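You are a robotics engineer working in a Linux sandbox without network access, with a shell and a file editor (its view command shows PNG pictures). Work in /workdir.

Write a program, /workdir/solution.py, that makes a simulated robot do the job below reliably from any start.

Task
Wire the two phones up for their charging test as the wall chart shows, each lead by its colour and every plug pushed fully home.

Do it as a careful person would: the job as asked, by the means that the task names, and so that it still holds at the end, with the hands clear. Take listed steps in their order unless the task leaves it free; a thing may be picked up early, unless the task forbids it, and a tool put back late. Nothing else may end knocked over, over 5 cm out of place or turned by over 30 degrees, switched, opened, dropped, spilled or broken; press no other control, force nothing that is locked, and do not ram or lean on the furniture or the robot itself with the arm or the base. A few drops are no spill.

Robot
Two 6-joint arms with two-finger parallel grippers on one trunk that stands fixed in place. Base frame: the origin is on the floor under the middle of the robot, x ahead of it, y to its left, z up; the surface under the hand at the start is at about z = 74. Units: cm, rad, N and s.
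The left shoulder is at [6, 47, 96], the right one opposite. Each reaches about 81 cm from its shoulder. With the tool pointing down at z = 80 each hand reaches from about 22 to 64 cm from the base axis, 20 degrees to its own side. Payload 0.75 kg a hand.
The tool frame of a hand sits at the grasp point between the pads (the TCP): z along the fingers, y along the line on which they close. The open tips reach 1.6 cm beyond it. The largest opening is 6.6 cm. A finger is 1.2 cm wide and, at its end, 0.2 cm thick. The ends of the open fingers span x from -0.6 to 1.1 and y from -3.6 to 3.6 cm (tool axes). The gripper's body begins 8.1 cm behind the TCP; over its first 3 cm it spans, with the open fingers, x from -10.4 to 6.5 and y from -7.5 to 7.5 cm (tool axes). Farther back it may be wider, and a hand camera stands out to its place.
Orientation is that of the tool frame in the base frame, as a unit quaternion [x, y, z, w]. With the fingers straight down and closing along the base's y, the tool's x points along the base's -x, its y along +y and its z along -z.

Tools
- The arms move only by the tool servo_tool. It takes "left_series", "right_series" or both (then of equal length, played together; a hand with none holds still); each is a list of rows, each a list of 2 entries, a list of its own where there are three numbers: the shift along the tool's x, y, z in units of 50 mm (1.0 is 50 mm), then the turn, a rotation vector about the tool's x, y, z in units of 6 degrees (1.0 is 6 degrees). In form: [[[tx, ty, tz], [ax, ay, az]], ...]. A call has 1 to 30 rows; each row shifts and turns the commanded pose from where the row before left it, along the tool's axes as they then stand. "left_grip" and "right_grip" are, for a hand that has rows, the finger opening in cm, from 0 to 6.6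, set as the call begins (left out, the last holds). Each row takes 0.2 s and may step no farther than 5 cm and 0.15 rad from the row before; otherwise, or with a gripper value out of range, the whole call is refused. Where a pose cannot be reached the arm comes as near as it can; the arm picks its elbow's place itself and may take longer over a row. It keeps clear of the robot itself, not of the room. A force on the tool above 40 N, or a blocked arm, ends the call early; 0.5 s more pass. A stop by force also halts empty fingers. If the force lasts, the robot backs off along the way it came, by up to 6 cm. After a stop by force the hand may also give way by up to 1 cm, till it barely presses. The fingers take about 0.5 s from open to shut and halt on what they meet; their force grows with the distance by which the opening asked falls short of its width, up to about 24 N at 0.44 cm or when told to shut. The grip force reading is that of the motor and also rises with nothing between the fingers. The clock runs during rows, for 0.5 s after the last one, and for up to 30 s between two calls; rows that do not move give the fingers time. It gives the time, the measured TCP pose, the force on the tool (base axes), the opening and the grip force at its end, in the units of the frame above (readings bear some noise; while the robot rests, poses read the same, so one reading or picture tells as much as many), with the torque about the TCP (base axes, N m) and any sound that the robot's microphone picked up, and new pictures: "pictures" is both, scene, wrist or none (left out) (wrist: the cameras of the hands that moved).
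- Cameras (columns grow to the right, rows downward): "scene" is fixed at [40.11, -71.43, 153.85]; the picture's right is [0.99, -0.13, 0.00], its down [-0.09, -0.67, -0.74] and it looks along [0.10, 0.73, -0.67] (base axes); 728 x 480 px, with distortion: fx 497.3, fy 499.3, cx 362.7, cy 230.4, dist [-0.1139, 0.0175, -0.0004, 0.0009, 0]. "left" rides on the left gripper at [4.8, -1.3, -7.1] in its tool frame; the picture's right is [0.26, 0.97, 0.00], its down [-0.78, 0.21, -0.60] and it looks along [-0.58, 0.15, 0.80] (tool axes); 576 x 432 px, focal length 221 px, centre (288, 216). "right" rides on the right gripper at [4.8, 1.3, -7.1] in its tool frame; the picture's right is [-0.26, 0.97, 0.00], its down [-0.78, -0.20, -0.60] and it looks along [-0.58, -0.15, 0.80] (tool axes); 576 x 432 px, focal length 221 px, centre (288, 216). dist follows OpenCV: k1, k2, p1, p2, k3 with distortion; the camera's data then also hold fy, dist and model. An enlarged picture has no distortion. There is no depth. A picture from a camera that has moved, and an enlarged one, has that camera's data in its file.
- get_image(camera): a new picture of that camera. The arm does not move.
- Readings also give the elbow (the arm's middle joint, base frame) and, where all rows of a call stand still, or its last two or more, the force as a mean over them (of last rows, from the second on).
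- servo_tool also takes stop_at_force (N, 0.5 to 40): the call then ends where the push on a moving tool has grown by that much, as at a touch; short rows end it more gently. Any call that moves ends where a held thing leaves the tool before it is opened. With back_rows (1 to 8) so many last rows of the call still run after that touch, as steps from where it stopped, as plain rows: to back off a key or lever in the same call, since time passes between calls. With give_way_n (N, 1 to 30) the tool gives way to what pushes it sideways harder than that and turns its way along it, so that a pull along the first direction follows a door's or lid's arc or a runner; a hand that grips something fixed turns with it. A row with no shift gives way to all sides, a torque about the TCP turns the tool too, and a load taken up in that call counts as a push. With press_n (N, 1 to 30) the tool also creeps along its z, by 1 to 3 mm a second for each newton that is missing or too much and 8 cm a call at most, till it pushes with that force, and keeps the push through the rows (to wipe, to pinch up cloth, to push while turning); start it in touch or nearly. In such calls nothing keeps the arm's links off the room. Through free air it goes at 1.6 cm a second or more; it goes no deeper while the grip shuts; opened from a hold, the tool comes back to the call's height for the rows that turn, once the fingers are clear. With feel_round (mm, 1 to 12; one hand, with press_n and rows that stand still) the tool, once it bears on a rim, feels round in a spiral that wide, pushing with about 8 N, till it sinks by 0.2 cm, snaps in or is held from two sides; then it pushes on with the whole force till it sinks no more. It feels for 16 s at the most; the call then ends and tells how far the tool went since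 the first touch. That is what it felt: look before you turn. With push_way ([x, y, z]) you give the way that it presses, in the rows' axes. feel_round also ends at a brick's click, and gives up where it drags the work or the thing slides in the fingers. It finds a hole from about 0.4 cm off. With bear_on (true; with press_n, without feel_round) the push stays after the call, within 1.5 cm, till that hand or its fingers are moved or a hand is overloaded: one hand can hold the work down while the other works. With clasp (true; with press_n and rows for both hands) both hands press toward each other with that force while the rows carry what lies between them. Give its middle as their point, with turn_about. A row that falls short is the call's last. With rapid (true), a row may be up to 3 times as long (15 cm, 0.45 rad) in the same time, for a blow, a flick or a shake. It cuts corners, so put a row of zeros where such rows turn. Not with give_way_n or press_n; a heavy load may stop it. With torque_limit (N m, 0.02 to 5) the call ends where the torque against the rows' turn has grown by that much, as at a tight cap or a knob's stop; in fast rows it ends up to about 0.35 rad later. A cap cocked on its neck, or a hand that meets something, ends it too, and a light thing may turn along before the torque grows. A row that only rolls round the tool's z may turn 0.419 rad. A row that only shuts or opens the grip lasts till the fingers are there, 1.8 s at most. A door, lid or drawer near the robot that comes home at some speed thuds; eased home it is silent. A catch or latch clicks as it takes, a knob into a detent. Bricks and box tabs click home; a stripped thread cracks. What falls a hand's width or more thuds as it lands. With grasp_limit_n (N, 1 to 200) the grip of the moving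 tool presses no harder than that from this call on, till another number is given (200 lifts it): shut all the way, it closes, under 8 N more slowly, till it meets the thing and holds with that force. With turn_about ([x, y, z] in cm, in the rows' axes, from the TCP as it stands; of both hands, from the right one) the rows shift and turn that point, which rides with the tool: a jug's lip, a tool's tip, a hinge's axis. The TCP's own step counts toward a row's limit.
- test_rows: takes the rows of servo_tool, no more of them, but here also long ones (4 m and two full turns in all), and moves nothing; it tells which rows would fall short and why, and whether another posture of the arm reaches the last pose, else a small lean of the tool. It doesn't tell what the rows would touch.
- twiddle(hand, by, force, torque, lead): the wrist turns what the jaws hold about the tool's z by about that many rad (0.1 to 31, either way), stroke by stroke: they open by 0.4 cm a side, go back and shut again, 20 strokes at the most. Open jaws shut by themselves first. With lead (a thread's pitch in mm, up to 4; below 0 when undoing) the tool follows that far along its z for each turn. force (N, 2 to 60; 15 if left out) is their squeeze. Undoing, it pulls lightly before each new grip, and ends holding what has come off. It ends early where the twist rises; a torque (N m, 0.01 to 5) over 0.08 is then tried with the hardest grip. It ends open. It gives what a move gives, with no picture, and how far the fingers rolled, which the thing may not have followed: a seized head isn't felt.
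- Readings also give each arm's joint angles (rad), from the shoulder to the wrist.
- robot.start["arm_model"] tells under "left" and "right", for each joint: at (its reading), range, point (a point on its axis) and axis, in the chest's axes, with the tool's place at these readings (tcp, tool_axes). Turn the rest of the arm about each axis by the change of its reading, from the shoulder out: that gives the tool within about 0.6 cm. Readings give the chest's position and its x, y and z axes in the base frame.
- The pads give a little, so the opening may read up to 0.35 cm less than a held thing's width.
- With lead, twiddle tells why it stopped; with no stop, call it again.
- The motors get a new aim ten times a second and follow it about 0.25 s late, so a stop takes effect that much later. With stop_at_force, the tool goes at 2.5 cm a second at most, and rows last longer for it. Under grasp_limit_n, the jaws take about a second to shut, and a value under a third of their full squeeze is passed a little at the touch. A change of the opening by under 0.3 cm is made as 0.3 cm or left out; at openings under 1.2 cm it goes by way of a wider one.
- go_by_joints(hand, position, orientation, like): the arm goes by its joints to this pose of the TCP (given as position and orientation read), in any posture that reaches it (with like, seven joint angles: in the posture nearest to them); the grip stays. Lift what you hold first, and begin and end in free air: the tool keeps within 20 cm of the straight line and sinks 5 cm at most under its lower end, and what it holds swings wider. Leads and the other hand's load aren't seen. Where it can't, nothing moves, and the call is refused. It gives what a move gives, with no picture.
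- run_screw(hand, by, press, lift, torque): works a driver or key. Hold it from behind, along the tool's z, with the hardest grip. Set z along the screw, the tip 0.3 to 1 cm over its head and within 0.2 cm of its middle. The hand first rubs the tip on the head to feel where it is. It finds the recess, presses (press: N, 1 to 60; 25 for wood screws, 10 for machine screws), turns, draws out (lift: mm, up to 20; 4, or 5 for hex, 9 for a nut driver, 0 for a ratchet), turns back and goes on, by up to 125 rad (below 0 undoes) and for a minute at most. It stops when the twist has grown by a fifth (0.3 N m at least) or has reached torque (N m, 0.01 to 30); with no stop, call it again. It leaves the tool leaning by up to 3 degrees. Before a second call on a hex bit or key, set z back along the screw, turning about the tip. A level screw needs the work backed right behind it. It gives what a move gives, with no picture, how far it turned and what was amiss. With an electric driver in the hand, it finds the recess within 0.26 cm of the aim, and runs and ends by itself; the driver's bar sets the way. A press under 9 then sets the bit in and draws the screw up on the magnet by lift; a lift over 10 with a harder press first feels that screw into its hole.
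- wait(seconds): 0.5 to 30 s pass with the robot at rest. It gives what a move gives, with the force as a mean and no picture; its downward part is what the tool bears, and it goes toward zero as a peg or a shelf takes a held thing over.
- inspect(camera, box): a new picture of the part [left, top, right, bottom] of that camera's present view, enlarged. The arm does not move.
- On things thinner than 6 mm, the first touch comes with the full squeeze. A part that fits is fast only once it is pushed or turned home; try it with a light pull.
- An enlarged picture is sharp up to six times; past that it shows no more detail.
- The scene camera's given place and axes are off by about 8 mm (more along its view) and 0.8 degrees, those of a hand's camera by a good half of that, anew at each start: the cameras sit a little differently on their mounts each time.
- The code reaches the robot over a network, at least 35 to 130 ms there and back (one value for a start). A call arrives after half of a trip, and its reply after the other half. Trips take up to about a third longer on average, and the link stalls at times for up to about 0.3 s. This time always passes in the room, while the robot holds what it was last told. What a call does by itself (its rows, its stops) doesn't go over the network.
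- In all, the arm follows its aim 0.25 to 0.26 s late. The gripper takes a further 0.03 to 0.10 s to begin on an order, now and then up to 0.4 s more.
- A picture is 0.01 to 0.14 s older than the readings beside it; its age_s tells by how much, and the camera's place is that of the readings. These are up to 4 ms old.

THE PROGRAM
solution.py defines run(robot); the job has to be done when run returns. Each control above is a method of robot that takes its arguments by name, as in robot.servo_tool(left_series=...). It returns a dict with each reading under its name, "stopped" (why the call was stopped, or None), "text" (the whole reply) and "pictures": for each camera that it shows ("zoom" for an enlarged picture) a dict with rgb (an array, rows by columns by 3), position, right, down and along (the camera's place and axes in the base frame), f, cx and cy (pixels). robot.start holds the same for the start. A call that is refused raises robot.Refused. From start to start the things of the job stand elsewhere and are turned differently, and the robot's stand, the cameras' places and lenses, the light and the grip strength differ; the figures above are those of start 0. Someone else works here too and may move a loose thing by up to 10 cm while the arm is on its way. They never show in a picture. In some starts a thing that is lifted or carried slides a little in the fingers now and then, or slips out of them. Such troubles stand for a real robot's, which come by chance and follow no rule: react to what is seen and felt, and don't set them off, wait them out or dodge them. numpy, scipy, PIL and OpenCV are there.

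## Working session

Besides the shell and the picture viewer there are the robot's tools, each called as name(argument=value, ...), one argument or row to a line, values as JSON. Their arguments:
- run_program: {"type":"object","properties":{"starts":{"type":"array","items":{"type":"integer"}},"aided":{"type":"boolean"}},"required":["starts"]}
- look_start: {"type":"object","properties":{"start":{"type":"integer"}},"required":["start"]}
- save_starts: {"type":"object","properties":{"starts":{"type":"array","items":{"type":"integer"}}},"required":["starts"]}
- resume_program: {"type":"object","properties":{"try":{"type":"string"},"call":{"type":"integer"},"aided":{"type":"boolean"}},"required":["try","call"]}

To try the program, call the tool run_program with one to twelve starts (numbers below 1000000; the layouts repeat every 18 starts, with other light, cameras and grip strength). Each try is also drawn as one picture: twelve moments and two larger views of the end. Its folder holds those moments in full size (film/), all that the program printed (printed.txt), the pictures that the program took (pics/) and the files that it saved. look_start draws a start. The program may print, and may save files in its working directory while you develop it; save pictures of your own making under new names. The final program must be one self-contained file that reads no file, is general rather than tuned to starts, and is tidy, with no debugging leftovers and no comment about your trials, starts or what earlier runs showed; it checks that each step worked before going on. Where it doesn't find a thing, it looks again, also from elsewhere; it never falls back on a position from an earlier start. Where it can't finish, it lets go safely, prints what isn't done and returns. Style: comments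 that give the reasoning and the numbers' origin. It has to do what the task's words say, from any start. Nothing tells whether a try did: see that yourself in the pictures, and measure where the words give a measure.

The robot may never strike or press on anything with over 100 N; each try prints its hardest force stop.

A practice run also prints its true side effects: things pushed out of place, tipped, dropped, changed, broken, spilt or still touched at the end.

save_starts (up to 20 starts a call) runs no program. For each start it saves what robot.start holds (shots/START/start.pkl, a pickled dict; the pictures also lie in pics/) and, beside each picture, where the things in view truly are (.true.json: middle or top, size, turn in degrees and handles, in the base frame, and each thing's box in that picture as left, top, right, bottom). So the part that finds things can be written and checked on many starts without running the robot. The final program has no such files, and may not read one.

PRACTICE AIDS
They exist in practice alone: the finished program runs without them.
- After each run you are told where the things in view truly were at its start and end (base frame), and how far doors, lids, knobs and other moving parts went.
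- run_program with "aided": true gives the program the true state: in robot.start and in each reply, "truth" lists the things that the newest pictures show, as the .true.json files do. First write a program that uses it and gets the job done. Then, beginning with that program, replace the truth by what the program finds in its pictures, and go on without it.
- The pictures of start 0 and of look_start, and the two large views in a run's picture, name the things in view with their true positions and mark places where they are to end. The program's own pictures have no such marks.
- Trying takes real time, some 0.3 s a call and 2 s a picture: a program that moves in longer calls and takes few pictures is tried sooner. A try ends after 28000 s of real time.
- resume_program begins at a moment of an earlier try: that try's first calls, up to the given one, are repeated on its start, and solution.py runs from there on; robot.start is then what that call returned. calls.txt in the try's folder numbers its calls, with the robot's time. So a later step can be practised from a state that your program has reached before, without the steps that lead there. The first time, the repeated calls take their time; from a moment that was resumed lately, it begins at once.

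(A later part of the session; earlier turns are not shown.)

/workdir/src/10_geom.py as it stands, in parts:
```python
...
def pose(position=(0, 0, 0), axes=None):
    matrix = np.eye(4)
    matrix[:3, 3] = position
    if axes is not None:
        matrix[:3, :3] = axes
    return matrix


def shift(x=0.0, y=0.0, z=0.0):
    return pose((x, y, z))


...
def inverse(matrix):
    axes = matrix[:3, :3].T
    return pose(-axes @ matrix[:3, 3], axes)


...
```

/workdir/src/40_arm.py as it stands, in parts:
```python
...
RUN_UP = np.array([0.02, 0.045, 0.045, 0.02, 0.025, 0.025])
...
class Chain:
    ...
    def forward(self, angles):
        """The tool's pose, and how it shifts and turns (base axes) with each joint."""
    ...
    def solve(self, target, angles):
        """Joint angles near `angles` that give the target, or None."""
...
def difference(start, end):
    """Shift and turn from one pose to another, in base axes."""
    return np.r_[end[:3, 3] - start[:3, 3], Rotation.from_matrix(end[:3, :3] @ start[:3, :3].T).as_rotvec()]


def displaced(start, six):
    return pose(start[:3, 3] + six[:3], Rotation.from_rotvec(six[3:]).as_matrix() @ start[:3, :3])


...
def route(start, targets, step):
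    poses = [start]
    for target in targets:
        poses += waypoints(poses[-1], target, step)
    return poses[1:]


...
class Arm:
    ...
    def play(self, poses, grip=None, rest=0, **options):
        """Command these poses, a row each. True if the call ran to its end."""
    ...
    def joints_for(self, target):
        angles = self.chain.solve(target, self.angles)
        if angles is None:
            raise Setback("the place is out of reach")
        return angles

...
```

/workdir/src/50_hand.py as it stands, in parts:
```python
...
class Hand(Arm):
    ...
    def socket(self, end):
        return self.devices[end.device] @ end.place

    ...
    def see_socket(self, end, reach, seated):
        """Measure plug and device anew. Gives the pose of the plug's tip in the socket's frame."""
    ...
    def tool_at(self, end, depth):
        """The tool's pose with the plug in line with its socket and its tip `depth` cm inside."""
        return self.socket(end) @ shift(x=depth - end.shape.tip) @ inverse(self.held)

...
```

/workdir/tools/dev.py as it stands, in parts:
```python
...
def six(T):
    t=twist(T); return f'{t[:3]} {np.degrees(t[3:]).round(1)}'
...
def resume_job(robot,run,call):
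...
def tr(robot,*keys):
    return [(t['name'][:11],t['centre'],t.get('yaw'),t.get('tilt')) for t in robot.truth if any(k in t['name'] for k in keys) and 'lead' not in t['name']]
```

```bash
cd /workdir; cat src/60_job.py tools/dev.py tools/exp7.py tools/exp8.py tools/build.sh
```

```text
# ---------------------------------------------------------------------------
# The job.
# ---------------------------------------------------------------------------


def wall_chart():
    return [End("black", BANANA, "supply", "MINUS"), End("black", BANANA, "meter", "MINUS"),
            End("red", BANANA, "supply", "PLUS"), End("red", BANANA, "meter", "PLUS"),
            End("blue", WIDE, "meter", "OUT B"), End("blue", SMALL, "holder", "blue phone"),
            End("white", WIDE, "meter", "OUT A"), End("white", SMALL, "holder", "white phone")]


class Job:
    def __init__(self, robot):
        self.hands = [Hand(robot, side) for side in ("left", "right")]
        self.ends = wall_chart()
        for hand in self.hands:
            hand.calibrate(robot.start["pictures"][hand.side])

    def other(self, hand):
        return self.hands[hand is self.hands[0]]

    def use(self, hand):
        """Only one arm moves about over the bench at a time."""
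        self.other(hand).park()
        hand.parked = False
        return hand

    def seated(self):
        return [end for end in self.ends if end.home]

    def survey(self):
        """Each hand finds the meter and the device on its own side, and takes the other's word for the third."""
        for hand, names in zip(self.hands[::-1], (("meter", "holder"), ("meter", "supply"))):
            if not hand.surveyed.issuperset(names):
                self.use(hand).survey(names, 10 * hand.sign)
        for hand in self.hands:
            for name in self.other(hand).surveyed - hand.surveyed:
                hand.devices[name] = self.other(hand).devices[name]

    def obstacles(self, hand):
        solids = [(box_solid((-0.8, -half - 0.8, 0), (depth + 0.8, half + 0.8, height + 0.5)), hand.devices[name])
                  for name, (depth, half, height) in DEVICE_SIZES.items() if name in hand.devices]
        plug = box_solid((-4.5, -1.6, -1.5), (0, 1.6, 1.5))
        return solids + [(plug, hand.socket(end)) for end in self.seated() if end.device in hand.devices]

    def find(self, hand, end):
        y = hand.socket(end)[1, 3]
        for x, aside in ((40, 0), (47, 12), (47, -12), (33, 0), (40, 26), (40, -26)):
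            if -10 <= (y + aside) * hand.sign <= 48:
                view = hand.look_from(x, y + aside, 108, 100)
                plugs = hand.loose_plugs(end, view, self.obstacles(hand))
                if plugs:
                    # The supply stands left of the meter: it takes the left plug, so the lead isn't twisted.
                    return max(plugs, key=lambda plug: plug[1, 3] * (1 if end.device == "supply" else -1))
        raise Setback("the plug is not to be seen")

    def merit(self, hand, end, plug=None):
        """How well this hand can do this end, with the other one's help at the meter: (merit, pitch)."""
        if end.device not in hand.surveyed:
            return 0.0, None
        merit, pitch = hand.best_pitch(end, plug)
        if merit > 0 and end.device == "meter":
            helper = self.other(hand)
            hold = helper.best_hold(end, helper.socket(end) @ end.grip(pitch))[0]
            merit = np.sqrt(merit) * (hold + 3.5) / 8.5
        return merit, pitch

    def plug_in(self, hand, end):
        """Put in the plug that the hand has lifted."""
        seated, helper = self.seated(), self.other(hand)
        hand.bring(end, seated)
        hand.snapped = False
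        hand.set_in(end, seated)
        hold = helper.best_hold(end, helper.socket(end) @ inverse(hand.held))[1] if end.device == "meter" else None
        try:
            if hold is not None:
                helper.hold_down(hold)
            depth = hand.feel_in(end, seated)
            if depth < 0.25:
                raise Setback("the plug does not find the hole")
            hand.push_home(end, depth)
            depth = hand.see_socket(end, 1.0, seated)[0, 3]
            hand.robot.inspect(camera="scene", box=[250, 110, 550, 335])  #dev
        finally:
            if hold is not None:
                helper.release()
        if not hand.snapped:
            raise Setback("the plug does not snap home")

    def connect(self, end):
        self.survey()
        hand = self.use(max(self.hands, key=lambda hand: self.merit(hand, end)[0]))
        plug = self.find(hand, end)
        merit, pitch = self.merit(hand, end, plug)
        note(hand, "PLAN", end, merit, pitch)  #dev
        if merit <= 0:
            raise Setback("the plug cannot be reached")
        try:
            plug = hand.take(end, plug, pitch)
            self.plug_in(hand, end)
            hand.let_go(end)
            end.home = True
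        finally:
            if hand.held is not None:
                hand.put_down(end, plug)

    def do(self):
        for end in self.ends:
            try:
                self.connect(end)
            except Setback as setback:
                note(self.hands[0], "SETBACK", end, setback)  #dev
                print(f"Not done: {end}: {setback}.")
                for hand in self.hands:
                    hand.surveyed.clear()
        for hand in self.hands:
            hand.park()


def run(robot):
    robot = Log(robot)  #dev
    Job(robot).do()
    finish(robot)  #dev

# ---- dev only ----
import pickle, sys
np.set_printoptions(precision=2, suppress=True, linewidth=170)
class Log:
    def __init__(self,robot):
        self.r=robot; self.start=robot.start; self.Refused=robot.Refused
        self.f=open('log.pkl','wb'); self.n=0; self.truth={}
        self._put('start',{},robot.start)
    def _put(self,name,kw,rep):
        d={k:v for k,v in rep.items() if k!='pictures'}
        if rep.get('truth'): self.truth=rep['truth']
        d['pictures']={c:{a:(b if a!='rgb' else cv2.imencode('.png',b)[1]) for a,b in p.items()} for c,p in (rep.get('pictures') or {}).items()}
        for p in (rep.get('pictures') or {}).values(): p['call']=self.n
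        pickle.dump((self.n,name,kw,d),self.f); self.f.flush()
    def __getattr__(self,name):
        def call(**kw):
            dump_state(self.n)
            rep=getattr(self.r,name)(**kw); self.n+=1; self._put(name,kw,rep)
            odd=[l for l in rep.get('text','').split('\n') if l and not l.startswith(('left_','right_','chest','clock','left joints','right joints')) and 'times; it has' not in l and name=='servo_tool']
            odd=[l[:110] for l in odd if not l.startswith('stops so far')]
            if odd and LOGF: print(f'   [{self.n}]',odd,file=LOGF,flush=True)
            return rep
        return call
_vinit=View.__init__
def _vi(self,picture,*a):
    _vinit(self,picture,*a); self.call=picture.get('call',-1)
View.__init__=_vi
def draw(view,outline,where,im=None):
    im=view.rgb.astype('u1').copy() if im is None else im
    if not len(outline.points): return im
    px,nr=normals_in(view,carry(where,outline.points),outline.tangents@where[:3,:3].T)
    ok=view.inside(px)
    if not ok.any(): return im
    off,found=find_edges(view,px[ok],nr[ok],outline.weights[ok],2.5)
    for u,o,f in zip(px[ok],off,found):
        cv2.circle(im,(int(u[0]*16),int(u[1]*16)),18,(0,255,255) if f and abs(o)<1.2 else (255,0,255),-1,cv2.LINE_AA,4)
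    return im
_fit=fit_outline
DRAWN={}
def fit_outline(views,outline_of,*a,**k):
    f=_fit(views,outline_of,*a,**k); f.dbg=(views,outline_of); return f
def keep(f,tag=''):
    views,outline_of=f.dbg
    for v in views:
        im=DRAWN[v.call]=draw(v,outline_of(v,f.pose),f.pose,DRAWN.get(v.call)); 
        import os; os.makedirs('dbg',exist_ok=True); cv2.imwrite(f'dbg/{v.call:04d}.jpg',im[...,::-1],[1,92])
def six(T):
    t=twist(T); return f'{t[:3]} {np.degrees(t[3:]).round(1)}'
def resumed(robot,run):
    """dev: make a resumed robot.start look like a full start"""
    import glob
    first=pickle.load(open(glob.glob(f'/workdir/runs/{run:03d}_*')[0]+'/log.pkl','rb'))[3]
    for p in first['pictures'].values(): p['rgb']=cv2.imdecode(p['rgb'],1)
    now=dict(robot.start); robot=Log(robot); robot.start=first
    arms={h:Arm(robot,h) for h in('left','right')}
    for h,a in arms.items(): a.calibrate(first['pictures'][h]); a.read(now); a.aim=a.tool
    return robot,arms
LOGF=None
def note(arm,*a):
    global LOGF
    LOGF=LOGF or open('notes.txt','w')
    print(arm.robot.n,arm.side[0].upper(),*[round(x,2) if isinstance(x,float) else x for x in a],file=LOGF,flush=True)
def finish(robot):
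    robot.get_image(camera='scene')

JOB=None; STATEF=None
_jinit=Job.__init__
def _ji(self,robot):
    global JOB
    _jinit(self,robot); JOB=self
Job.__init__=_ji
def dump_state(n,path='states.pkl'):
    global STATEF
    if JOB is None: return
    STATEF=STATEF or open(path,'wb')
    pickle.dump((n,[{k:v for k,v in h.__dict__.items() if k not in('robot','chain','reply','twin')} for h in JOB.hands],[e.home for e in JOB.ends]),STATEF); STATEF.flush()
def resume_job(robot,run,call):
    import glob
    d=glob.glob(f'/workdir/runs/{run:03d}_*')[0]
    first=pickle.load(open(d+'/log.pkl','rb'))[3]
    for p in first['pictures'].values(): p['rgb']=cv2.imdecode(p['rgb'],1)
    now=dict(robot.start); robot=Log(robot); robot.start=first
    job=Job(robot); f=open(d+'/states.pkl','rb')
    while True:
        n,hs,homes=pickle.load(f)
        if n==call: break
    for h,st in zip(job.hands,hs): h.__dict__.update(st); h.read(now)
    for e,o in zip(job.ends,homes): e.home=o
    return robot,job
def tr(robot,*keys):
    return [(t['name'][:11],t['centre'],t.get('yaw'),t.get('tilt')) for t in robot.truth if any(k in t['name'] for k in keys) and 'lead' not in t['name']]
def wrench(h):
    return np.r_[h.reply.get(h.side+'_mean force',h.force),h.reply[h.side+'_torque']]
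def bear(h,drag,point,force,gain=1.0,rest=3):
    angles=h.joints_for(h.aim); tool,rates=h.chain.forward(h.joints_for(h.tool)); rates=rates.copy(); rates[:3]/=100
    miss=np.r_[force,np.cross((point-tool[:3,3])/100,force)]+wrench(h)-drag
    return h.move(h.chain.forward(angles+gain*rates.T@miss/STIFFNESS)[0],step=1.0,rest=rest)
def trial(robot,job,h,end,keys):
    h.approach(end,-0.7); drag=wrench(h); A=h.socket(end)[:3,:3]
    print('drag',A.T@drag[:3],drag[3:]); print(six(h.see_socket(end,.4,[])))
    h.approach(end,0.4); print(six(h.see_socket(end,.4,[])),A.T@(wrench(h)-drag)[:3],tr(robot,*keys))
    h.snapped=False
    print(h.feel_in(end,[]),tr(robot,*keys),h.snapped); start=h.tool
    for F in (2,4,6,8,10,12,13,14,15,16,17,18):
        ok=bear(h,drag,(h.tool@h.held)[:3,3],F*A[:,0])
        print(F,A.T@(h.tool[:3,3]-start[:3,3]),A.T@(wrench(h)-drag)[:3],(wrench(h)-drag)[3:],h.snapped)
        if F in(10,14,16) or h.snapped or not ok: print('   ',six(h.see_socket(end,.4,[])),tr(robot,*keys))
        if h.snapped or not ok: break
    print('   ',six(h.see_socket(end,.4,[])),tr(robot,*keys))
def run(robot):
    if robot.start['clock']<200:
        robot,job=resume_job(robot,13,85); trial(robot,job,job.hands[0],job.ends[2],('red','supply'))
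    else:
        robot,job=resume_job(robot,13,264); trial(robot,job,job.hands[1],job.ends[7],('white s','holder'))
def wrench(h):
    return np.r_[h.reply.get(h.side+'_mean force',h.force),h.reply[h.side+'_torque']]
def bear(h,drag,point,force,gain=1.0,rest=3):
    angles=h.joints_for(h.aim); tool,rates=h.chain.forward(h.joints_for(h.tool)); rates=rates.copy(); rates[:3]/=100
    miss=np.r_[force,np.cross((point-tool[:3,3])/100,force)]+wrench(h)-drag
    return h.move(h.chain.forward(angles+gain*rates.T@miss/STIFFNESS)[0],step=1.0,rest=rest)
def tipof(h,end): return (inverse(h.socket(end))@h.tool@h.held@shift(x=end.shape.tip))[:3,3]
def trial(robot,job,h,end,keys):
    for k in range(2):
        h.approach(end,-0.6); t=h.see_socket(end,.4,[])
    print(six(t),tr(robot,*keys))
    A=h.socket(end)[:3,:3]; lag=difference(h.tool,h.aim); drag=wrench(h); good=None
    def peck(o):
        aim=displaced(pose(A@(0,*o))@h.tool_at(end,0.6),lag); h.arrive(aim,A[:,0],2.0)
        t=tipof(h,end); print(o,t,(A.T@(wrench(h)-drag)[:3]).round(1)); return t
    for o in [(0,0),(0,0),(0,.08),(0,-.08),(0,.16),(0,-.16),(0,.24),(0,-.24),(.08,0),(-.08,0),(.16,0),(-.16,0),(.24,0),(-.24,0),(.5,0),(0,0),(0,0)]:
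        t=peck(o)
        if good is None or t[0]>good[0]: good=(t[0],o)
    t=peck(good[1]); print(six(h.see_socket(end,.3,[])),tr(robot,*keys)); start=h.tool; h.snapped=False
    for F in (3,5,6,7,8,9,10,11,12,13,14,16):
        ok=bear(h,drag,(h.tool@h.held)[:3,3],F*A[:,0])
        print(F,A.T@(h.tool[:3,3]-start[:3,3]),A.T@(wrench(h)-drag)[:3],h.snapped)
        if h.snapped or not ok or (A.T@(h.tool[:3,3]-start[:3,3]))[0]>1: break
    print('   ',six(h.see_socket(end,.4,[])),tr(robot,*keys))
def run(robot):
    if robot.start['clock']<400:
        robot,job=resume_job(robot,13,173); trial(robot,job,job.hands[0],job.ends[4],('blue w','meter'))
    else:
        robot,job=resume_job(robot,13,264); trial(robot,job,job.hands[1],job.ends[7],('white s','holder'))
#!/bin/bash
cd /workdir; cat src/[0-9]*.py tools/dev.py "$@" > solution.py
```

```bash
cd /workdir; cat src/20_view.py src/30_shapes.py
```

```text
# ---------------------------------------------------------------------------
# Pictures, and fitting a known shape to their edges.
# ---------------------------------------------------------------------------

# Weights on (r, g, b) whose sum is higher inside an outline than outside it.
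DARKER = (-0.33, -0.34, -0.33)
BRIGHTER = (0.33, 0.34, 0.33)
LESS_GREEN = (0.0, -1.0, 0.0)
MORE_RED = (1.0, 0.0, 0.0)
REDDER = (0.8, -0.8, 0.0)
BLUER = (-0.7, -0.2, 0.9)
MORE_BLUE = (0.0, 0.0, 1.0)


class View:
    """A picture from a hand camera, with the poses of camera and tool."""

    def __init__(self, picture, tool, mount, opening):
        self.rgb = np.asarray(picture["rgb"], np.float32)
        self.f = picture["f"]
        # The given centre counts from the picture's corner, arrays from a pixel's middle.
        self.centre = np.array([picture["cx"], picture["cy"]]) - 0.5
        self.size = np.array(self.rgb.shape[1::-1])
        self.tool = tool
        self.camera = tool @ mount
        self.eye = self.camera[:3, 3]
        self.opening = opening

    def pixels(self, points):
        local = (np.asarray(points, float) - self.eye) @ self.camera[:3, :3]
        return self.centre + self.f * local[..., :2] / np.maximum(local[..., 2:], 0.1)

    def rays(self, pixels):
        flat = (np.asarray(pixels, float) - self.centre) / self.f
        return np.concatenate([flat, np.ones_like(flat[..., :1])], -1) @ self.camera[:3, :3].T

    def inside(self, pixels, margin=3):
        return np.all((pixels > margin) & (pixels < self.size - 1 - margin), axis=-1)

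    def behind(self, points, solid, where, margin=0.0):
        """Which points does a convex solid (its face planes, posed at `where`) hide?"""
        back = inverse(where)
        start = solid[:, :3] @ carry(back, self.eye) + solid[:, 3] - margin
        slope = carry(back, points) @ solid[:, :3].T + solid[:, 3] - margin - start
        with np.errstate(divide="ignore", invalid="ignore"):
            crossing = -start / slope
        enter = np.where(slope < 0, crossing, 0.0).max(-1)
        leave = np.where(slope > 0, crossing, 1.0).min(-1)
        return enter < np.minimum(leave, 1.0)

    def behind_fingers(self, points, margin=0.08):
        hidden = np.zeros(len(points), bool)
        for side in (-1, 1):
            where = self.tool @ shift(y=side * self.opening / 2)
            for solid in FINGER_SOLIDS[side]:
                hidden |= self.behind(points, solid, where, margin)
        return hidden

    def over_fingers(self, points, margin=0.08):
        """Which points show in the picture where a finger is, before it or behind it?"""
        return self.behind_fingers(self.eye + 40.0 * unit(points - self.eye), margin)


class Outline:
    """Points on a thing's edges, in its own frame.

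    Each has the edge's direction (the inside lies to its left, as the camera
    sees it), colour weights that tell inside from outside, and a part name.
    """

    def __init__(self, points, tangents, weights, part):
        self.points = np.asarray(points, float).reshape(-1, 3)
        self.tangents = np.broadcast_to(tangents, self.points.shape)
        self.weights = np.broadcast_to(weights, self.points.shape)
        self.parts = np.broadcast_to(part, len(self.points))

    def __add__(self, other):
        return Outline(*(np.concatenate([a, b]) for a, b in zip(self.columns(), other.columns())))

    def __getitem__(self, chosen):
        return Outline(*(column[chosen] for column in self.columns()))

    def columns(self):
        return self.points, self.tangents, self.weights, self.parts


def line(start, end, count, weights, part, span=(0.06, 0.94)):
    start, end = np.array(start, float), np.array(end, float)
    along = np.linspace(*span, count)[:, None]
    return Outline(start + along * (end - start), unit(end - start), weights, part)


def rectangle(y, z, width, height, counts, weights, part):
    """A rectangle about (y, z) on a front, which is the plane x = 0 seen from -x."""
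    corners = [(0, y + a * width / 2, z + b * height / 2) for a, b in ((1, -1), (-1, -1), (-1, 1), (1, 1))]
    sides = [line(corners[k], corners[(k + 1) % 4], counts[k % 2], weights, part, (0.12, 0.88))
             for k in range(4)]
    return sum(sides[1:], sides[0])


def circle(y, z, radius, count, weights, part):
    angle = np.arange(count) * 2 * np.pi / count
    zero = np.zeros(count)
    return Outline(np.c_[zero, y - radius * np.cos(angle), z + radius * np.sin(angle)],
                   np.c_[zero, np.sin(angle), np.cos(angle)], weights, part)


def normals_in(view, points, tangents):
    """Pixels of edge points, and the direction in the picture that leads outside."""
    pixels = view.pixels(points)
    along = unit(view.pixels(points + 0.01 * tangents) - pixels)
    return pixels, np.stack([-along[..., 1], along[..., 0]], -1)


def sample(image, pixels):
    """Values of an image at a 2-D array of pixel places."""
    return cv2.remap(image, np.asarray(pixels, np.float32), None, cv2.INTER_LINEAR,
                     borderMode=cv2.BORDER_REPLICATE)


def find_edges(view, pixels, normals, weights, reach):
    """Along each normal, the offset of the likeliest edge, and whether there is one."""
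    offsets = np.arange(-reach - 3, reach + 3.01, 0.5)
    across = pixels[:, None] + offsets[None, :, None] * normals[:, None]
    sideways = normals[:, None, ::-1] * (1, -1)
    profile = sum(sample(view.rgb, across + k * sideways) for k in (-1.5, -0.5, 0.5, 1.5)) / 4
    slope = gaussian_filter1d(np.einsum("nsk,nk->ns", profile, weights), 2.2, axis=1, order=1, mode="nearest")
    # Scaled so that a sharp step gives its height as a share of the local brightness.
    level = gaussian_filter1d(profile.max(2), 5, axis=1, mode="nearest").mean(1, keepdims=True)
    step = -6.5 * slope / (level + 15)
    peak = np.zeros(step.shape, bool)
    peak[:, 4:-4] = (step[:, 4:-4] >= step[:, 3:-5]) & (step[:, 4:-4] > step[:, 5:-3])
    peak &= step > 0.09
    merit = np.where(peak, np.sqrt(np.abs(step)) * np.exp(-0.5 * (offsets / reach) ** 2), 0)
    best = np.clip(merit.argmax(1), 1, len(offsets) - 2)
    before, top, after = (step[np.arange(len(best)), best + k] for k in (-1, 0, 1))
    fraction = np.clip(0.5 * (before - after) / (before - 2 * top + after - 1e-9), -1, 1)
    return offsets[best] + 0.5 * fraction, merit.max(1) > 0


class Fit:
    """A fitted pose, its standard deviations, and which edge points agree with it."""

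    def __init__(self, where, deviation, parts, agree):
        self.pose, self.deviation, self.parts, self.agree = where, deviation, parts, agree

    def chosen(self, parts):
        return np.isin(self.parts, parts) if parts else np.ones(len(self.parts), bool)

    def count(self, *parts):
        return int(self.agree[self.chosen(parts)].sum())

    def share(self, *parts):
        return self.count(*parts) / max(1, self.chosen(parts).sum())


def slide_outline(view, outline_of, guess, reach, step, depths=(0,), turns=(0,)):
    """The pose near `guess` whose outline best meets the picture's edges, by trying all.

    It is shifted across the line of sight by up to `reach` in steps of `step`,
    along it by each of `depths` (all cm), and turned about its z by `turns` (degrees).
    """
    outline = outline_of(view, guess)
    outline = outline[view.inside(view.pixels(carry(guess, outline.points)), -60)]
    if len(outline.points) < 5:
        return guess
    outline = outline[::1 + len(outline.points) // 100]
    sight = carry(guess, outline.points).mean(0) - view.eye
    right = unit(np.cross(sight, (0.01, 0, 1)))
    steps = np.arange(-round(reach / step), round(reach / step) + 1) * step
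    shifts = spots(steps, steps, depths) @ np.array([right, np.cross(unit(sight), right), unit(sight)])
    width = max(1.5, step * view.f / np.linalg.norm(sight))
    image = cv2.GaussianBlur(view.rgb, (0, 0), width / 2)
    best, found = -np.inf, guess
    for degrees in turns:
        where = guess @ turn("z", degrees)
        points = carry(where, outline.points)
        normals = normals_in(view, points, outline.tangents @ where[:3, :3].T)[1]
        pixels = view.pixels(points + shifts[:, None])
        inner, outer = sample(image, pixels - width * normals), sample(image, pixels + width * normals)
        contrast = np.sum((inner - outer) * outline.weights, 2) / (np.maximum(inner, outer).max(2) + 15)
        score = np.sum(np.clip(contrast, -0.25, 0.25) * view.inside(pixels), axis=1)
        if score.max() > best:
            best, found = score.max(), pose(shifts[score.argmax()]) @ where
    return found


def fit_outline(views, outline_of, guess, deviation, reach, start=None):
    """Move a thing from `guess` till its outline lies on the pictures' edges.

    outline_of(view, pose) gives the edge points that can be seen. `deviation`
    says how well the guess is trusted; `reach` (cm) is how far from the
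    outline edges are sought at first. It then shrinks to about two pixels.
    """
    where = guess if start is None else start
    for stage in (1.0, 0.6, 0.35, 0.2, 0.1, 0.0):
        matches, parts = [], []
        for view in views:
            outline = outline_of(view, where)
            points = carry(where, outline.points)
            pixels, normals = normals_in(view, points, outline.tangents @ where[:3, :3].T)
            shown = view.inside(pixels)
            if not shown.any():
                continue
            outline, pixels, normals = outline[shown], pixels[shown], normals[shown]
            distance = np.median(np.linalg.norm(points[shown] - view.eye, axis=1))
            span = max(2.5, stage * reach * view.f / distance)
            offsets, found = find_edges(view, pixels, normals, outline.weights, span)
            matches.append((view, outline.points, pixels + offsets[:, None] * normals, normals, found, span))
            parts.append(outline.parts)
        if not matches:
            return Fit(guess, deviation, np.array([], str), np.array([], bool))
        for _ in range(4):
            information = np.diag(deviation ** -2.0)
            pull = -information @ twist(inverse(guess) @ where)
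            agree = []
            for view, points, targets, normals, found, span in matches:
                misses = np.sum((targets - view.pixels(carry(where, points))) * normals, 1)
                rates = miss_rates(view, where, points, normals)
                # Cauchy weights drop stray edges. Neighbouring points err alike,
                # so each counts as if it were good to a pixel or so only.
                scale = max(0.6, span / 4)
                trust = found / (1 + (misses / scale) ** 2) / (2 * scale) ** 2
                information = information + (rates.T * trust) @ rates
                pull = pull + rates.T @ (trust * misses)
                agree.append(found & (np.abs(misses) < 1.2))
            where = where @ untwist(np.linalg.solve(information, pull))
    return Fit(where, np.sqrt(np.diag(np.linalg.inv(information))), np.concatenate(parts), np.concatenate(agree))


def miss_rates(view, where, points, normals):
    """How fast each point moves along its normal (px) as the thing shifts and turns."""
    local = inverse(view.camera) @ where
    seen = carry(local, points)
    depth = np.maximum(seen[:, 2:], 0.1)
    gradient = np.c_[normals, -np.sum(normals * seen[:, :2], 1, keepdims=True) / depth] * view.f / depth
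    gradient = gradient @ local[:3, :3]
    return np.c_[gradient, np.cross(points, gradient)]


# ---------------------------------------------------------------------------
# The shapes of the fingers, plugs and devices. The sizes were measured by
# fitting these same shapes to enlarged pictures from several sides.
# ---------------------------------------------------------------------------

TABLE = 74.0

# A finger in tool axes, y counted outward from the pad. Its end is an edge
# along x; from there it widens and leans outward up to a round knuckle.
FINGER_NEAR, FINGER_FAR = (0.78, 0.0, 1.6), (-0.19, -0.01, 1.59)
FINGER_OUTER, FINGER_BACK, FINGER_SIDE = (0.78, 0.23, 1.6), (-2.66, 0.69, -5.21), (1.82, 2.43, -3.51)
FINGER_BLADE = [FINGER_NEAR, FINGER_FAR, FINGER_OUTER, (-0.19, 0.23, 1.59), FINGER_BACK, FINGER_SIDE,
                (1.9, 0.52, -3.7), (-2.66, 2.6, -5.21)]
FINGER_KNUCKLE = [(x, y, z) for y in (0.62, 2.6) for x, z in
                  ((1.9, -3.7), (2.75, -4.3), (3.0, -5.2), (2.4, -6.2), (2.4, -8.0), (-2.7, -8.0), (-2.7, -5.3))]
FINGER_SOLIDS = {side: [ConvexHull(np.multiply(corners, (1, side, 1))).equations
                        for corners in (FINGER_BLADE, FINGER_KNUCKLE)] for side in (-1, 1)}


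def finger_outline(opening):
    """The straight edges of both fingers near their ends, in tool axes."""
    pieces = []
    for side in (-1, 1):
        for start, end, count, span in ((FINGER_OUTER, FINGER_SIDE, 14, (0.04, 0.6)),
                                        (FINGER_FAR, FINGER_NEAR, 6, (0.2, 0.8)),
                                        (FINGER_BACK, FINGER_FAR, 18, (0.35, 0.96))):
            start, end = (np.multiply(np.add(p, (0, opening / 2, 0)), (1, side, 1)) for p in (start, end))
            piece = line(start, end, count, DARKER, "finger", span)
            piece.tangents = piece.tangents * -side
            pieces.append(piece)
    return sum(pieces[1:], pieces[0])


def rounded_section(x, width, height, radius):
    angles = (np.repeat(np.arange(4), 4) + np.tile(np.linspace(0, 1, 4), 4)) * np.pi / 2
    corners = np.repeat([(1, 1), (-1, 1), (-1, -1), (1, -1)], 4, axis=0)
    middle = corners * (width / 2 - radius, height / 2 - radius)
    return np.c_[np.full(16, x), middle + radius * np.c_[np.cos(angles), np.sin(angles)]]


class PlugShape:
    """A plug: a rounded body, a metal tip before it and a sleeve on the cord behind.

    Its frame lies in the middle of the shoulder, which meets the device when
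    the plug is home; x points to the tip and y along the body's width.
    """

    SLEEVE = 0.9
    BEVEL = 0.04

    def __init__(self, name, length, width, height, radius, tip, tip_width, tip_height):
        self.name, self.length, self.width, self.height, self.tip = name, length, width, height, tip
        self.round = tip_width == tip_height
        edge = self.BEVEL
        body = [rounded_section(x, width - 2 * less, height - 2 * less, radius - less)
                for x, less in ((0, edge), (-edge, 0), (edge - length, 0), (-length, edge))]
        metal = [rounded_section(x, tip_width - less, tip_height - less,
                                 0.499 * (tip_width - less) if self.round else 0.01)
                 for x, less in ((0, 0), (tip - 0.2, 0), (tip, 0.45 * tip_height))]
        sleeve = [rounded_section(x, size, size, 0.499 * size)
                  for x, size in ((-length, 0.73), (-length - self.SLEEVE, 0.53))]
        self.corners = {"body": np.vstack(body), "tip": np.vstack(metal), "sleeve": np.vstack(sleeve)}
        self.solids = {part: ConvexHull(corners).equations for part, corners in self.corners.items()}
        self.box = spots((-length - self.SLEEVE, tip), (-width / 2, width / 2), (-height / 2, height / 2))

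    def outline(self, view, where, weights):
        """The silhouette of body and sleeve. The metal mirrors its surroundings and is left out."""
        pieces = []
        for part in ("body", "sleeve"):
            corners = self.corners[part]
            pixels = view.pixels(carry(where, corners))
            ring = cv2.convexHull(pixels.astype(np.float32), returnPoints=False)[::-1, 0]
            if len(ring) < 3:
                continue
            # Points evenly spaced round the silhouette, as the picture shows it.
            ring = np.r_[ring, ring[0]]
            run = np.r_[0, np.cumsum(np.linalg.norm(np.diff(pixels[ring], axis=0), axis=1) + 1e-6)]
            places = np.linspace(0, run[-1], 90 if part == "body" else 36, endpoint=False)
            index = np.searchsorted(run, places, side="right") - 1
            start, end = corners[ring[index]], corners[ring[index + 1]]
            points = start + ((places - run[index]) / np.diff(run)[index])[:, None] * (end - start)
            far = view.eye + 200.0 * unit(carry(where, points) - view.eye)
            other = self.solids["sleeve" if part == "body" else "body"]
            keep = ~view.behind(far, other, where, 0.03) & ~view.behind(far, self.cord(), where)
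            keep &= ~view.behind(carry(where, points), self.solids["tip"], where, -0.02)
            names = np.where(points[:, 0] > -0.1, "shoulder", part)
            pieces.append(Outline(points, unit(end - start), weights, names)[keep])
        return sum(pieces, Outline([], (1, 0, 0), weights, "body"))

    def cord(self):
        """Face planes of the first centimetre of cord, 0.4 cm thick, behind the sleeve."""
        back = self.length + self.SLEEVE
        return np.array([(1, 0, 0, back), (-1, 0, 0, -back - 1.0), (0, 1, 0, -0.21), (0, -1, 0, -0.21),
                         (0, 0, 1, -0.21), (0, 0, -1, -0.21)], float)


BANANA = PlugShape("banana", 2.8, 1.1, 1.1, 0.23, 1.6, 0.4, 0.4)
WIDE = PlugShape("wide USB", 2.7, 1.7, 0.96, 0.21, 0.9, 1.2, 0.45)
SMALL = PlugShape("small USB", 2.4, 1.3, 0.81, 0.18, 0.65, 0.84, 0.27)

PLUG_WEIGHTS = {"black": LESS_GREEN, "red": REDDER, "blue": BLUER, "white": MORE_BLUE}

# A device's frame lies on the table under the middle of its front, with x
# pointing into the device and z up. Sockets are given as (y, z) on the front.
SOCKETS = {
    "supply": {"MINUS": (3.0, 4.0), "PLUS": (-3.0, 4.0)},
    "meter": {"MINUS": (7.6, 4.0), "PLUS": (3.04, 4.0), "OUT A": (-2.85, 4.0), "OUT B": (-7.6, 4.0)},
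    "holder": {"white phone": (5.5, 4.0), "blue phone": (-5.5, 4.0)},
}


# Depth, half width and height of each device.
DEVICE_SIZES = {"supply": (19.6, 6.3, 15.0), "meter": (14.0, 10.0, 9.6), "holder": (15.2, 11.0, 4.7)}


def box_solid(low, high):
    return np.c_[np.vstack([np.eye(3), -np.eye(3)]), np.r_[np.negative(high), low]]


DEVICE_BOXES = {name: [box_solid((0, -half, 0), (depth, half, height))]
                for name, (depth, half, height) in DEVICE_SIZES.items()}
# The supply's two knobs stand out above its sockets, and must not be touched.
DEVICE_BOXES["supply"] += [box_solid((-1.3, y - 0.9, 6.4), (0, y + 0.9, 8.2)) for y in (-3, 3)]


def banana_socket(y, z, name):
    return circle(y, z, 0.75, 24, LESS_GREEN, name) + circle(y, z, 0.24, 8, DARKER, name)


def meter_outline():
    outline = line((0.1, 10, 0.55), (0.1, -10, 0.55), 30, MORE_RED, "case")
    for name, (y, z) in SOCKETS["meter"].items():
        outline += (rectangle(y, z, 1.33, 0.57, (8, 4), DARKER, name) if name.startswith("OUT")
                    else banana_socket(y, z, name))
    for y in (4.3, -4.3):
        outline += rectangle(y, 7.34, 7.6, 1.82, (12, 4), DARKER, "display")
    return outline


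def supply_outline():
    corners = [(0, 6.1, 14.8), (0, 6.1, 0.6), (0, -6.1, 0.6), (0, -6.1, 14.8)]
    outline = rectangle(0, 9.8, 10.0, 2.0, (12, 4), DARKER, "display")
    outline += rectangle(0, 12.32, 10.0, 2.2, (12, 4), DARKER, "display")
    for start, end in zip(corners, corners[1:]):
        outline += line(start, end, 20, BRIGHTER, "case")
    for name, (y, z) in SOCKETS["supply"].items():
        outline += banana_socket(y, z, name)
    return outline


def holder_outline():
    # The base is taken at the shine on its top edge: its foot is lost in its shadow.
    outline = line((0.63, 10.9, 1.32), (0.63, -10.9, 1.32), 30, BRIGHTER, "case")
    outline += line((3.4, 10.9, 1.37), (0.7, 10.9, 1.37), 6, LESS_GREEN, "case")
    outline += line((0.7, -10.9, 1.37), (3.4, -10.9, 1.37), 6, LESS_GREEN, "case")
    for (name, (y, z)), weights in zip(SOCKETS["holder"].items(), (BRIGHTER, BLUER)):
        outline += rectangle(y, z, 0.96, 0.36, (8, 4), DARKER, name)
        outline += line((0, y + 2.6, 3.41), (0, y - 2.6, 3.41), 14, weights, "case")
        screen = [(0.43, y + 3.34, 4.71), (0.43, y - 3.34, 4.71), (14.75, y - 3.34, 4.71), (14.75, y + 3.34, 4.71)]
        for k, count in enumerate((14, 14, 8, 14)):
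            outline += line(screen[k], screen[(k + 1) % 4], count, np.negative(weights), "display", (0.1, 0.9))
    return outline


DEVICE_OUTLINES = {"meter": meter_outline(), "supply": supply_outline(), "holder": holder_outline()}
```

```bash
cd /workdir; cat src/35_finding.py tools/tx.py tools/tt.py tools/dv.py tools/lg.py tools/off.py tools/t_plan.py; ls runs
```

```text
# ---------------------------------------------------------------------------
# Finding things roughly, by their colours.
# ---------------------------------------------------------------------------


def ramp(values, zero, one):
    return np.clip((values - zero) / (one - zero), 0, 1).astype(np.float32)


def colour_maps(view):
    """How surely each pixel has each colour, from 0 to 1.

    Colours are taken relative to the green mat, which cancels the camera's
    cast and exposure. In logs of r / g and b / g, greys lie 0.25 and 0.15
    above the mat; white is 0.5 lighter than it and black 0.6 darker.
    """
    logs = np.log(cv2.GaussianBlur(view.rgb, (0, 0), 0.6) + 4.0)
    redness, blueness, light = logs[..., 0] - logs[..., 1], logs[..., 2] - logs[..., 1], logs[..., 1]
    mat = (redness < -0.03) & (blueness < 0.0) & (redness + blueness < -0.25) & (light > np.log(40))
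    if mat.sum() > 200:
        redness, blueness, light = (plane - np.median(plane[mat]) for plane in (redness, blueness, light))
        # Sunlight falls on parts of the mat, so lightness is taken against the mat close by.
        light = light - cv2.blur(light * mat, (41, 41)) / (cv2.blur(mat.astype(np.float32), (41, 41)) + 0.2)
    red = ramp(redness, 0.55, 0.9) * ramp(blueness, -0.5, -0.2)
    blue = ramp(blueness - 0.5 * redness, 0.25, 0.6) * ramp(light, -1.3, -0.9)
    yellow = ramp(blueness, -0.3, -0.6) * ramp(redness, 0.15, 0.3)
    plain = (1 - red) * (1 - blue) * (1 - yellow)
    grey = plain * ramp(redness + blueness, 0.12, 0.26)
    return {"red": red, "blue": blue, "yellow": yellow, "mat": plain - grey,
            "white": grey * ramp(light, -0.2, 0.05), "black": grey * ramp(light, -0.1, -0.35)}


def open_view(view):
    """1 where the picture is not taken up by the fingers, else 0."""
    columns, rows = np.meshgrid(*(np.arange(1.5, size, 4) for size in view.size))
    points = view.eye + 40.0 * unit(view.rays(np.c_[columns.ravel(), rows.ravel()]))
    free = ~view.behind_fingers(points, 0.1).reshape(rows.shape)
    return cv2.resize(free.astype(np.float32), tuple(int(size) for size in view.size))


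# Places on and before each device, with the colour that shows there.
DEVICE_COLOURS = {
    "meter": [("yellow", spots(0, np.linspace(-9, 9, 8), (1.3, 2.5))),
              ("yellow", spots((0.5, 6, 12), (-9, 0, 9), 9.6)),
              ("black", spots(0, (-7, -4.3, -1.5, 1.5, 4.3, 7), 7.34)),
              ("mat", spots((-2.5, -1), np.linspace(-11, 11, 8), 0))],
    "supply": [("white", spots(0, (-5.2, 0, 5.2), (1.4, 2.6, 4.5, 7.3))),
               ("black", spots(0, (-4.2, -1.4, 1.4, 4.2), (9.8, 12.3))),
               ("red", spots(0, (-3.5, -2.5), (3.7, 4.3))),
               ("mat", spots((-2.5, -1), np.linspace(-7, 7, 6), 0))],
    "holder": [("white", spots(0, (2.5, 3.5, 4.5, 6.5, 7.5, 8.5), (3.8, 4.4))),
               ("blue", spots(0, (-2.5, -3.5, -4.5, -6.5, -7.5, -8.5), (3.8, 4.4))),
               ("black", spots((2.5, 5), (-7.5, -5.5, -3.5, 3.5, 5.5, 7.5), 4.7)),
               ("mat", spots((-2.5, -1), np.linspace(-10, 10, 6), 0))],
}


def rough_device(view, name):
    """The device's likeliest place on the bench, trying all to a centimetre and 5 degrees."""
    colours, free = colour_maps(view), open_view(view)
    places = spots(np.arange(36, 72.0), np.arange(-52, 52.0), TABLE)[:, None]
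    best, found = -1.0, None
    for degrees in range(-40, 41, 5):
        score = 0.0
        for colour, points in DEVICE_COLOURS[name]:
            pixels = view.pixels(places + carry(turn("z", degrees), points))
            # A hidden spot speaks neither for nor against.
            seen = sample(free, pixels) * view.inside(pixels, 0)
            score = score + np.mean(seen * sample(colours[colour], pixels) + 0.25 * (1 - seen), axis=1)
        if score.max() > best:
            best, found = score.max(), upright(*places[score.argmax(), 0], degrees)
    return found


def plug_stencil(degrees, cell):
    """Weights that answer to a plug seen from above: body and cord, and nothing round its nose."""
    steps = np.arange(-24, 25) * cell
    x, y = np.meshgrid(steps, steps, indexing="ij")
    along, across, _ = np.moveaxis(carry(turn("z", -degrees), np.dstack([x, y, 0 * x])), -1, 0)
    across = np.abs(across)
    parts = ((0.75, (np.abs(along) < 1.15) & (across < 0.52)),
             (0.25, (along < -1.5) & (along > -3.2) & (across < 0.2)),
             (-0.35, (along > 2.0) & (along < 3.4) & (across < 0.9)),
             (-0.35, (np.abs(along) < 1.5) & (across > 1.4) & (across < 1.9)),
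             (-0.3, (along < -2.2) & (along > -3.2) & (across > 0.7) & (across < 1.3)))
    return sum(weight * part / part.sum() for weight, part in parts).astype(np.float32)


def rough_plugs(view, colour, solids):
    """Poses (of the body's middle) where a loose plug of that colour may lie, likeliest first.

    `solids` are (face planes, pose) of known things: what shows there is no loose plug.
    """
    cell = 0.15
    points = np.stack(np.meshgrid(np.arange(16, 68, cell), np.arange(-58, 58, cell), [TABLE + 0.5],
                                  indexing="ij"), -1)[:, :, 0]
    pixels = view.pixels(points)
    seen = sample(open_view(view), pixels) * view.inside(pixels, 0)
    colours = colour_maps(view)
    plan, mat = ((sample(colours[name], pixels) * seen).astype(np.float32) for name in (colour, "mat"))
    headings = np.arange(-180, 180, 10)
    answers = np.array([cv2.filter2D(plan, -1, plug_stencil(degrees, cell)) for degrees in headings])
    score = answers.max(0) * ramp(cv2.blur(mat, (35, 35)), 0.15, 0.45)
    peaks = np.argwhere((score >= cv2.dilate(score, np.ones((13, 13)))) & (score > (0.5 if colour == "black" else 0.62)))
    found = []
    for i, j in sorted(peaks, key=lambda peak: -score[tuple(peak)]):
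        if not any(view.behind(points[i, j][None], solid, where)[0] for solid, where in solids):
            found.append(upright(*points[i, j], headings[answers[:, i, j].argmax()]))
    return found

import sys; sys.path.insert(0,'/workdir/tools'); from lg import load
import glob; L=load(glob.glob(f'/workdir/runs/{int(sys.argv[1]):03d}_*')[0]); want=[int(a) for a in sys.argv[2:]]
for r in (L.values() if isinstance(L,dict) else L):
    n,name,kw,d=r if len(r)==4 else (None,)*4
    t=[l for l in d.get('text','').split('\n') if l and not l.startswith(('left_','right_','chest','clock','left joints','right joints')) and 'times; it has' not in l]
    if n in want: print(n,name,{k:(v if 'series' not in k else len(v)) for k,v in kw.items()},t)
    elif not want and any('heard' in l for l in t): print(n,[l for l in t if 'heard' in l])
import sys,glob; sys.path.insert(0,'/workdir/tools'); from lg import load
L=load(glob.glob(f'/workdir/runs/{int(sys.argv[1]):03d}_*')[0]); keys=sys.argv[2].split(','); want=[int(a) for a in sys.argv[3:]]
for n,name,kw,d in L:
    if n in want:
        T=d.get('truth') or []
        if isinstance(T,dict): T=T.get('things',sum(([v] if isinstance(v,dict) else v for v in T.values()),[]))
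        print(n,[(t['name'][:12],t['centre'],t.get('yaw'),t.get('tilt')) for t in T if any(k in t['name'] for k in keys) and 'lead' not in t['name']])
import sys,glob; sys.path.insert(0,'/workdir/tools'); from mont import mont
d=glob.glob(f'/workdir/runs/{int(sys.argv[1]):03d}_*')[0]; fs=[]
for a in sys.argv[4:]:
    lo,hi=(map(int,a.split('-')) if '-' in a else (int(a),int(a)))
    fs+=[f for f in sorted(glob.glob(d+'/dbg/*.jpg')) if lo<=int(f[-8:-4])<=hi]
mont(fs,'/workdir/view/a.png',int(sys.argv[2]),float(sys.argv[3]),[f[-8:-4] for f in fs])
import pickle, glob, numpy as np, json
from PIL import Image
def load(d):
    out=[]
    with open(d+'/log.pkl','rb') as f:
        while True:
            try: out.append(pickle.load(f))
            except (EOFError,pickle.UnpicklingError): break
    return out
def pic(d,n,cam=None):
    f=glob.glob(f'{d}/pics/{n:03d}_{cam or "*"}.png')[0]
    c=json.load(open(f[:-4]+'.json'))
    c={k:(np.array(v) if isinstance(v,list) else v) for k,v in c.items()}
    c['rgb']=np.array(Image.open(f).convert('RGB'))
    return c
import cv2
def getpic(L,n,cam=None):
    P=L[n][3]['pictures']; c=dict(P[cam] if cam else list(P.values())[0])
    c['rgb']=cv2.imdecode(c['rgb'],1); return c
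if __name__=='__main__':
    import sys; from mont import mont
    L=load(glob.glob(f'runs/{int(sys.argv[1]):03d}_*')[0]); ims=[];lab=[]
    for a in sys.argv[4:]:
        lo,hi=(map(int,a.split('-')) if '-' in a else (int(a),int(a)))
        for n in range(lo,min(hi+1,len(L))):
            for c in L[n][3]['pictures']: ims.append(getpic(L,n,c)['rgb']); lab.append(f'{n} {c}')
    mont(ims,'view/a.png',int(sys.argv[2]),float(sys.argv[3]),lab)
"""offline: exec the solution + dev helpers"""
import sys,glob; sys.path.insert(0,'/workdir/tools')
exec(''.join(open(f).read() for f in sorted(glob.glob('/workdir/src/[0-9]*.py'))+['/workdir/tools/dev.py']))
from lg import load,getpic; from mont import mont
class FakeRobot:
    def __init__(s,start): s.start=start
exec(open('/workdir/tools/t_hold.py').read().split("if __name__")[0])
import time
def truth_plugs(n):
    th=sum((json.load(open(f))['things'] for f in glob.glob(f'/workdir/shots/{n}/pics/*.true.json')),[]); P={}
    for t in th:
        if t['name'].endswith('plug'):
            h=(t['yaw']+180)%180-90
            P.setdefault(t['name'],{})[tuple(t['centre'])]=upright(*t['centre'],h)@shift(x=1.1)
    return P
for n in range(18):
    st=pickle.load(open(f'/workdir/shots/{n}/start.pkl','rb')); d=truth_devices(n); P=truth_plugs(n)
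    J=Job(FakeRobot(st)); out=f'{n:2d}'; t0=time.time()
    for h in J.hands: h.devices=d; h.surveyed=set(d)
    for e in J.ends:
        ps=list(P.get(f'{e.colour} {e.shape.name.lower()} plug',{}).values())
        if not ps: out+=' | ?'; continue
        plug=max(ps,key=lambda p:p[1,3]*(1 if e.device=='supply' else -1))
        m=[J.merit(h,e,plug) for h in J.hands]; i=int(m[1][0]>m[0][0]); J.merit(J.hands[i],e,plug)
        out+=f" | {'LR'[i]}{m[i][0]:.1f} {m[i][1]}"+(f" g{getattr(J.hands[1-i],'gap',-9):.0f}" if e.device=='meter' else '')
        for h in J.hands: h.gap=-9
    print(out,f'{time.time()-t0:.0f}s')
002_start2
003_start2
004_start2
005_start2
006_start2
007_start2
008_start2
009_start0
010_start18
010_start19
010_start20
010_start21
010_start22
010_start23
010_start24
010_start25
010_start26
010_start27
010_start28
010_start29
011_start2
011_start25
012_start0
013_start0
014_start0
015_start0
016_start0
017_start0
```

View /workdir/start0/pics/000_scene.png

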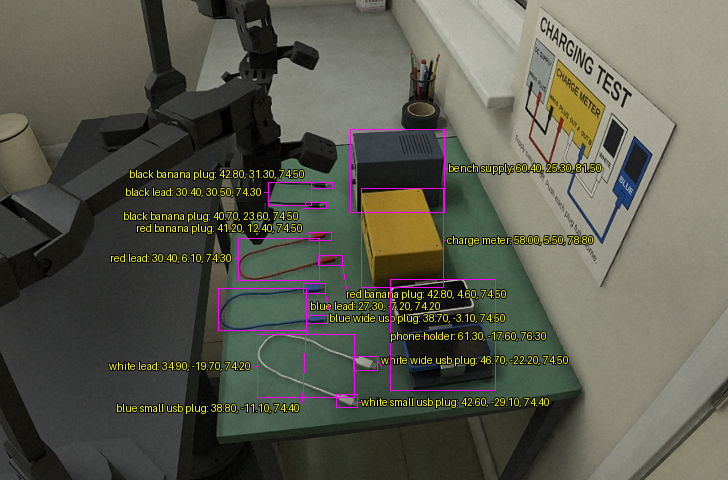

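```bash
cd /workdir; cat > tools/exp9.py <<'EOF'
def wrench(h):
    return np.r_[h.reply.get(h.side+'_mean force',h.force),h.reply[h.side+'_torque']]
def tipof(h,end): return (inverse(h.socket(end))@h.tool@h.held@shift(x=end.shape.tip))[:3,3]
def arrive2(h,aim,way,distance=2.0):
    angles=h.joints_for(aim)
    travel=np.linalg.solve(h.chain.forward(angles)[1],np.r_[way*distance,0,0,0])
    extra=np.sign(travel)*np.maximum(RUN_UP-np.abs(travel)*.6,0)
    poses=[h.chain.forward(angles-travel*l-extra*e)[0] for l,e in((1,1),(1,1),(.8,.5),(.6,.1),(.4,0),(.2,0))]
    return h.play(route(h.aim,poses+[aim],2.5),rest=3)
def trial(robot,job,h,end,keys):
    h.aim=h.aim
    for k in range(4):
        A=h.socket(end)[:3,:3]
        aim=displaced(h.aim,difference(h.tool,h.tool_at(end,-.4))); arrive2(h,aim,A[:,0]); t=h.see_socket(end,.4,[]); print('cal',six(t))
    base=displaced(h.aim,difference(h.tool,h.tool_at(end,-.4))); drag=wrench(h)
    for k in range(5):
        arrive2(h,base,A[:,0]); t=h.see_socket(end,.2,[]); print('rep',six(t),(A.T@(wrench(h)-drag)[:3]).round(1))
    rng=np.random.default_rng(1); rows=[]
    D=.4+(.37 if end.device=='holder' else .25)
    offs=[(y,z) for y in(0,-.08,.08,-.16,.16) for z in(0,-.08,.08,-.16,.16)]
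    for o in offs:
        arrive2(h,pose(A@(D,*o))@base,A[:,0]); f=A.T@(wrench(h)-drag)[:3]; t=h.see_socket(end,.2,[])
        print(np.array(o),six(t),f.round(1))
    print(tr(robot,*keys))
def run(robot):
    if robot.start['clock']<400:
        robot,job=resume_job(robot,13,173); trial(robot,job,job.hands[0],job.ends[4],('blue w','meter'))
    else:
        robot,job=resume_job(robot,13,264); trial(robot,job,job.hands[1],job.ends[7],('white s','holder'))
EOF
tools/build.sh tools/exp9.py
```

```text
(no output)
```

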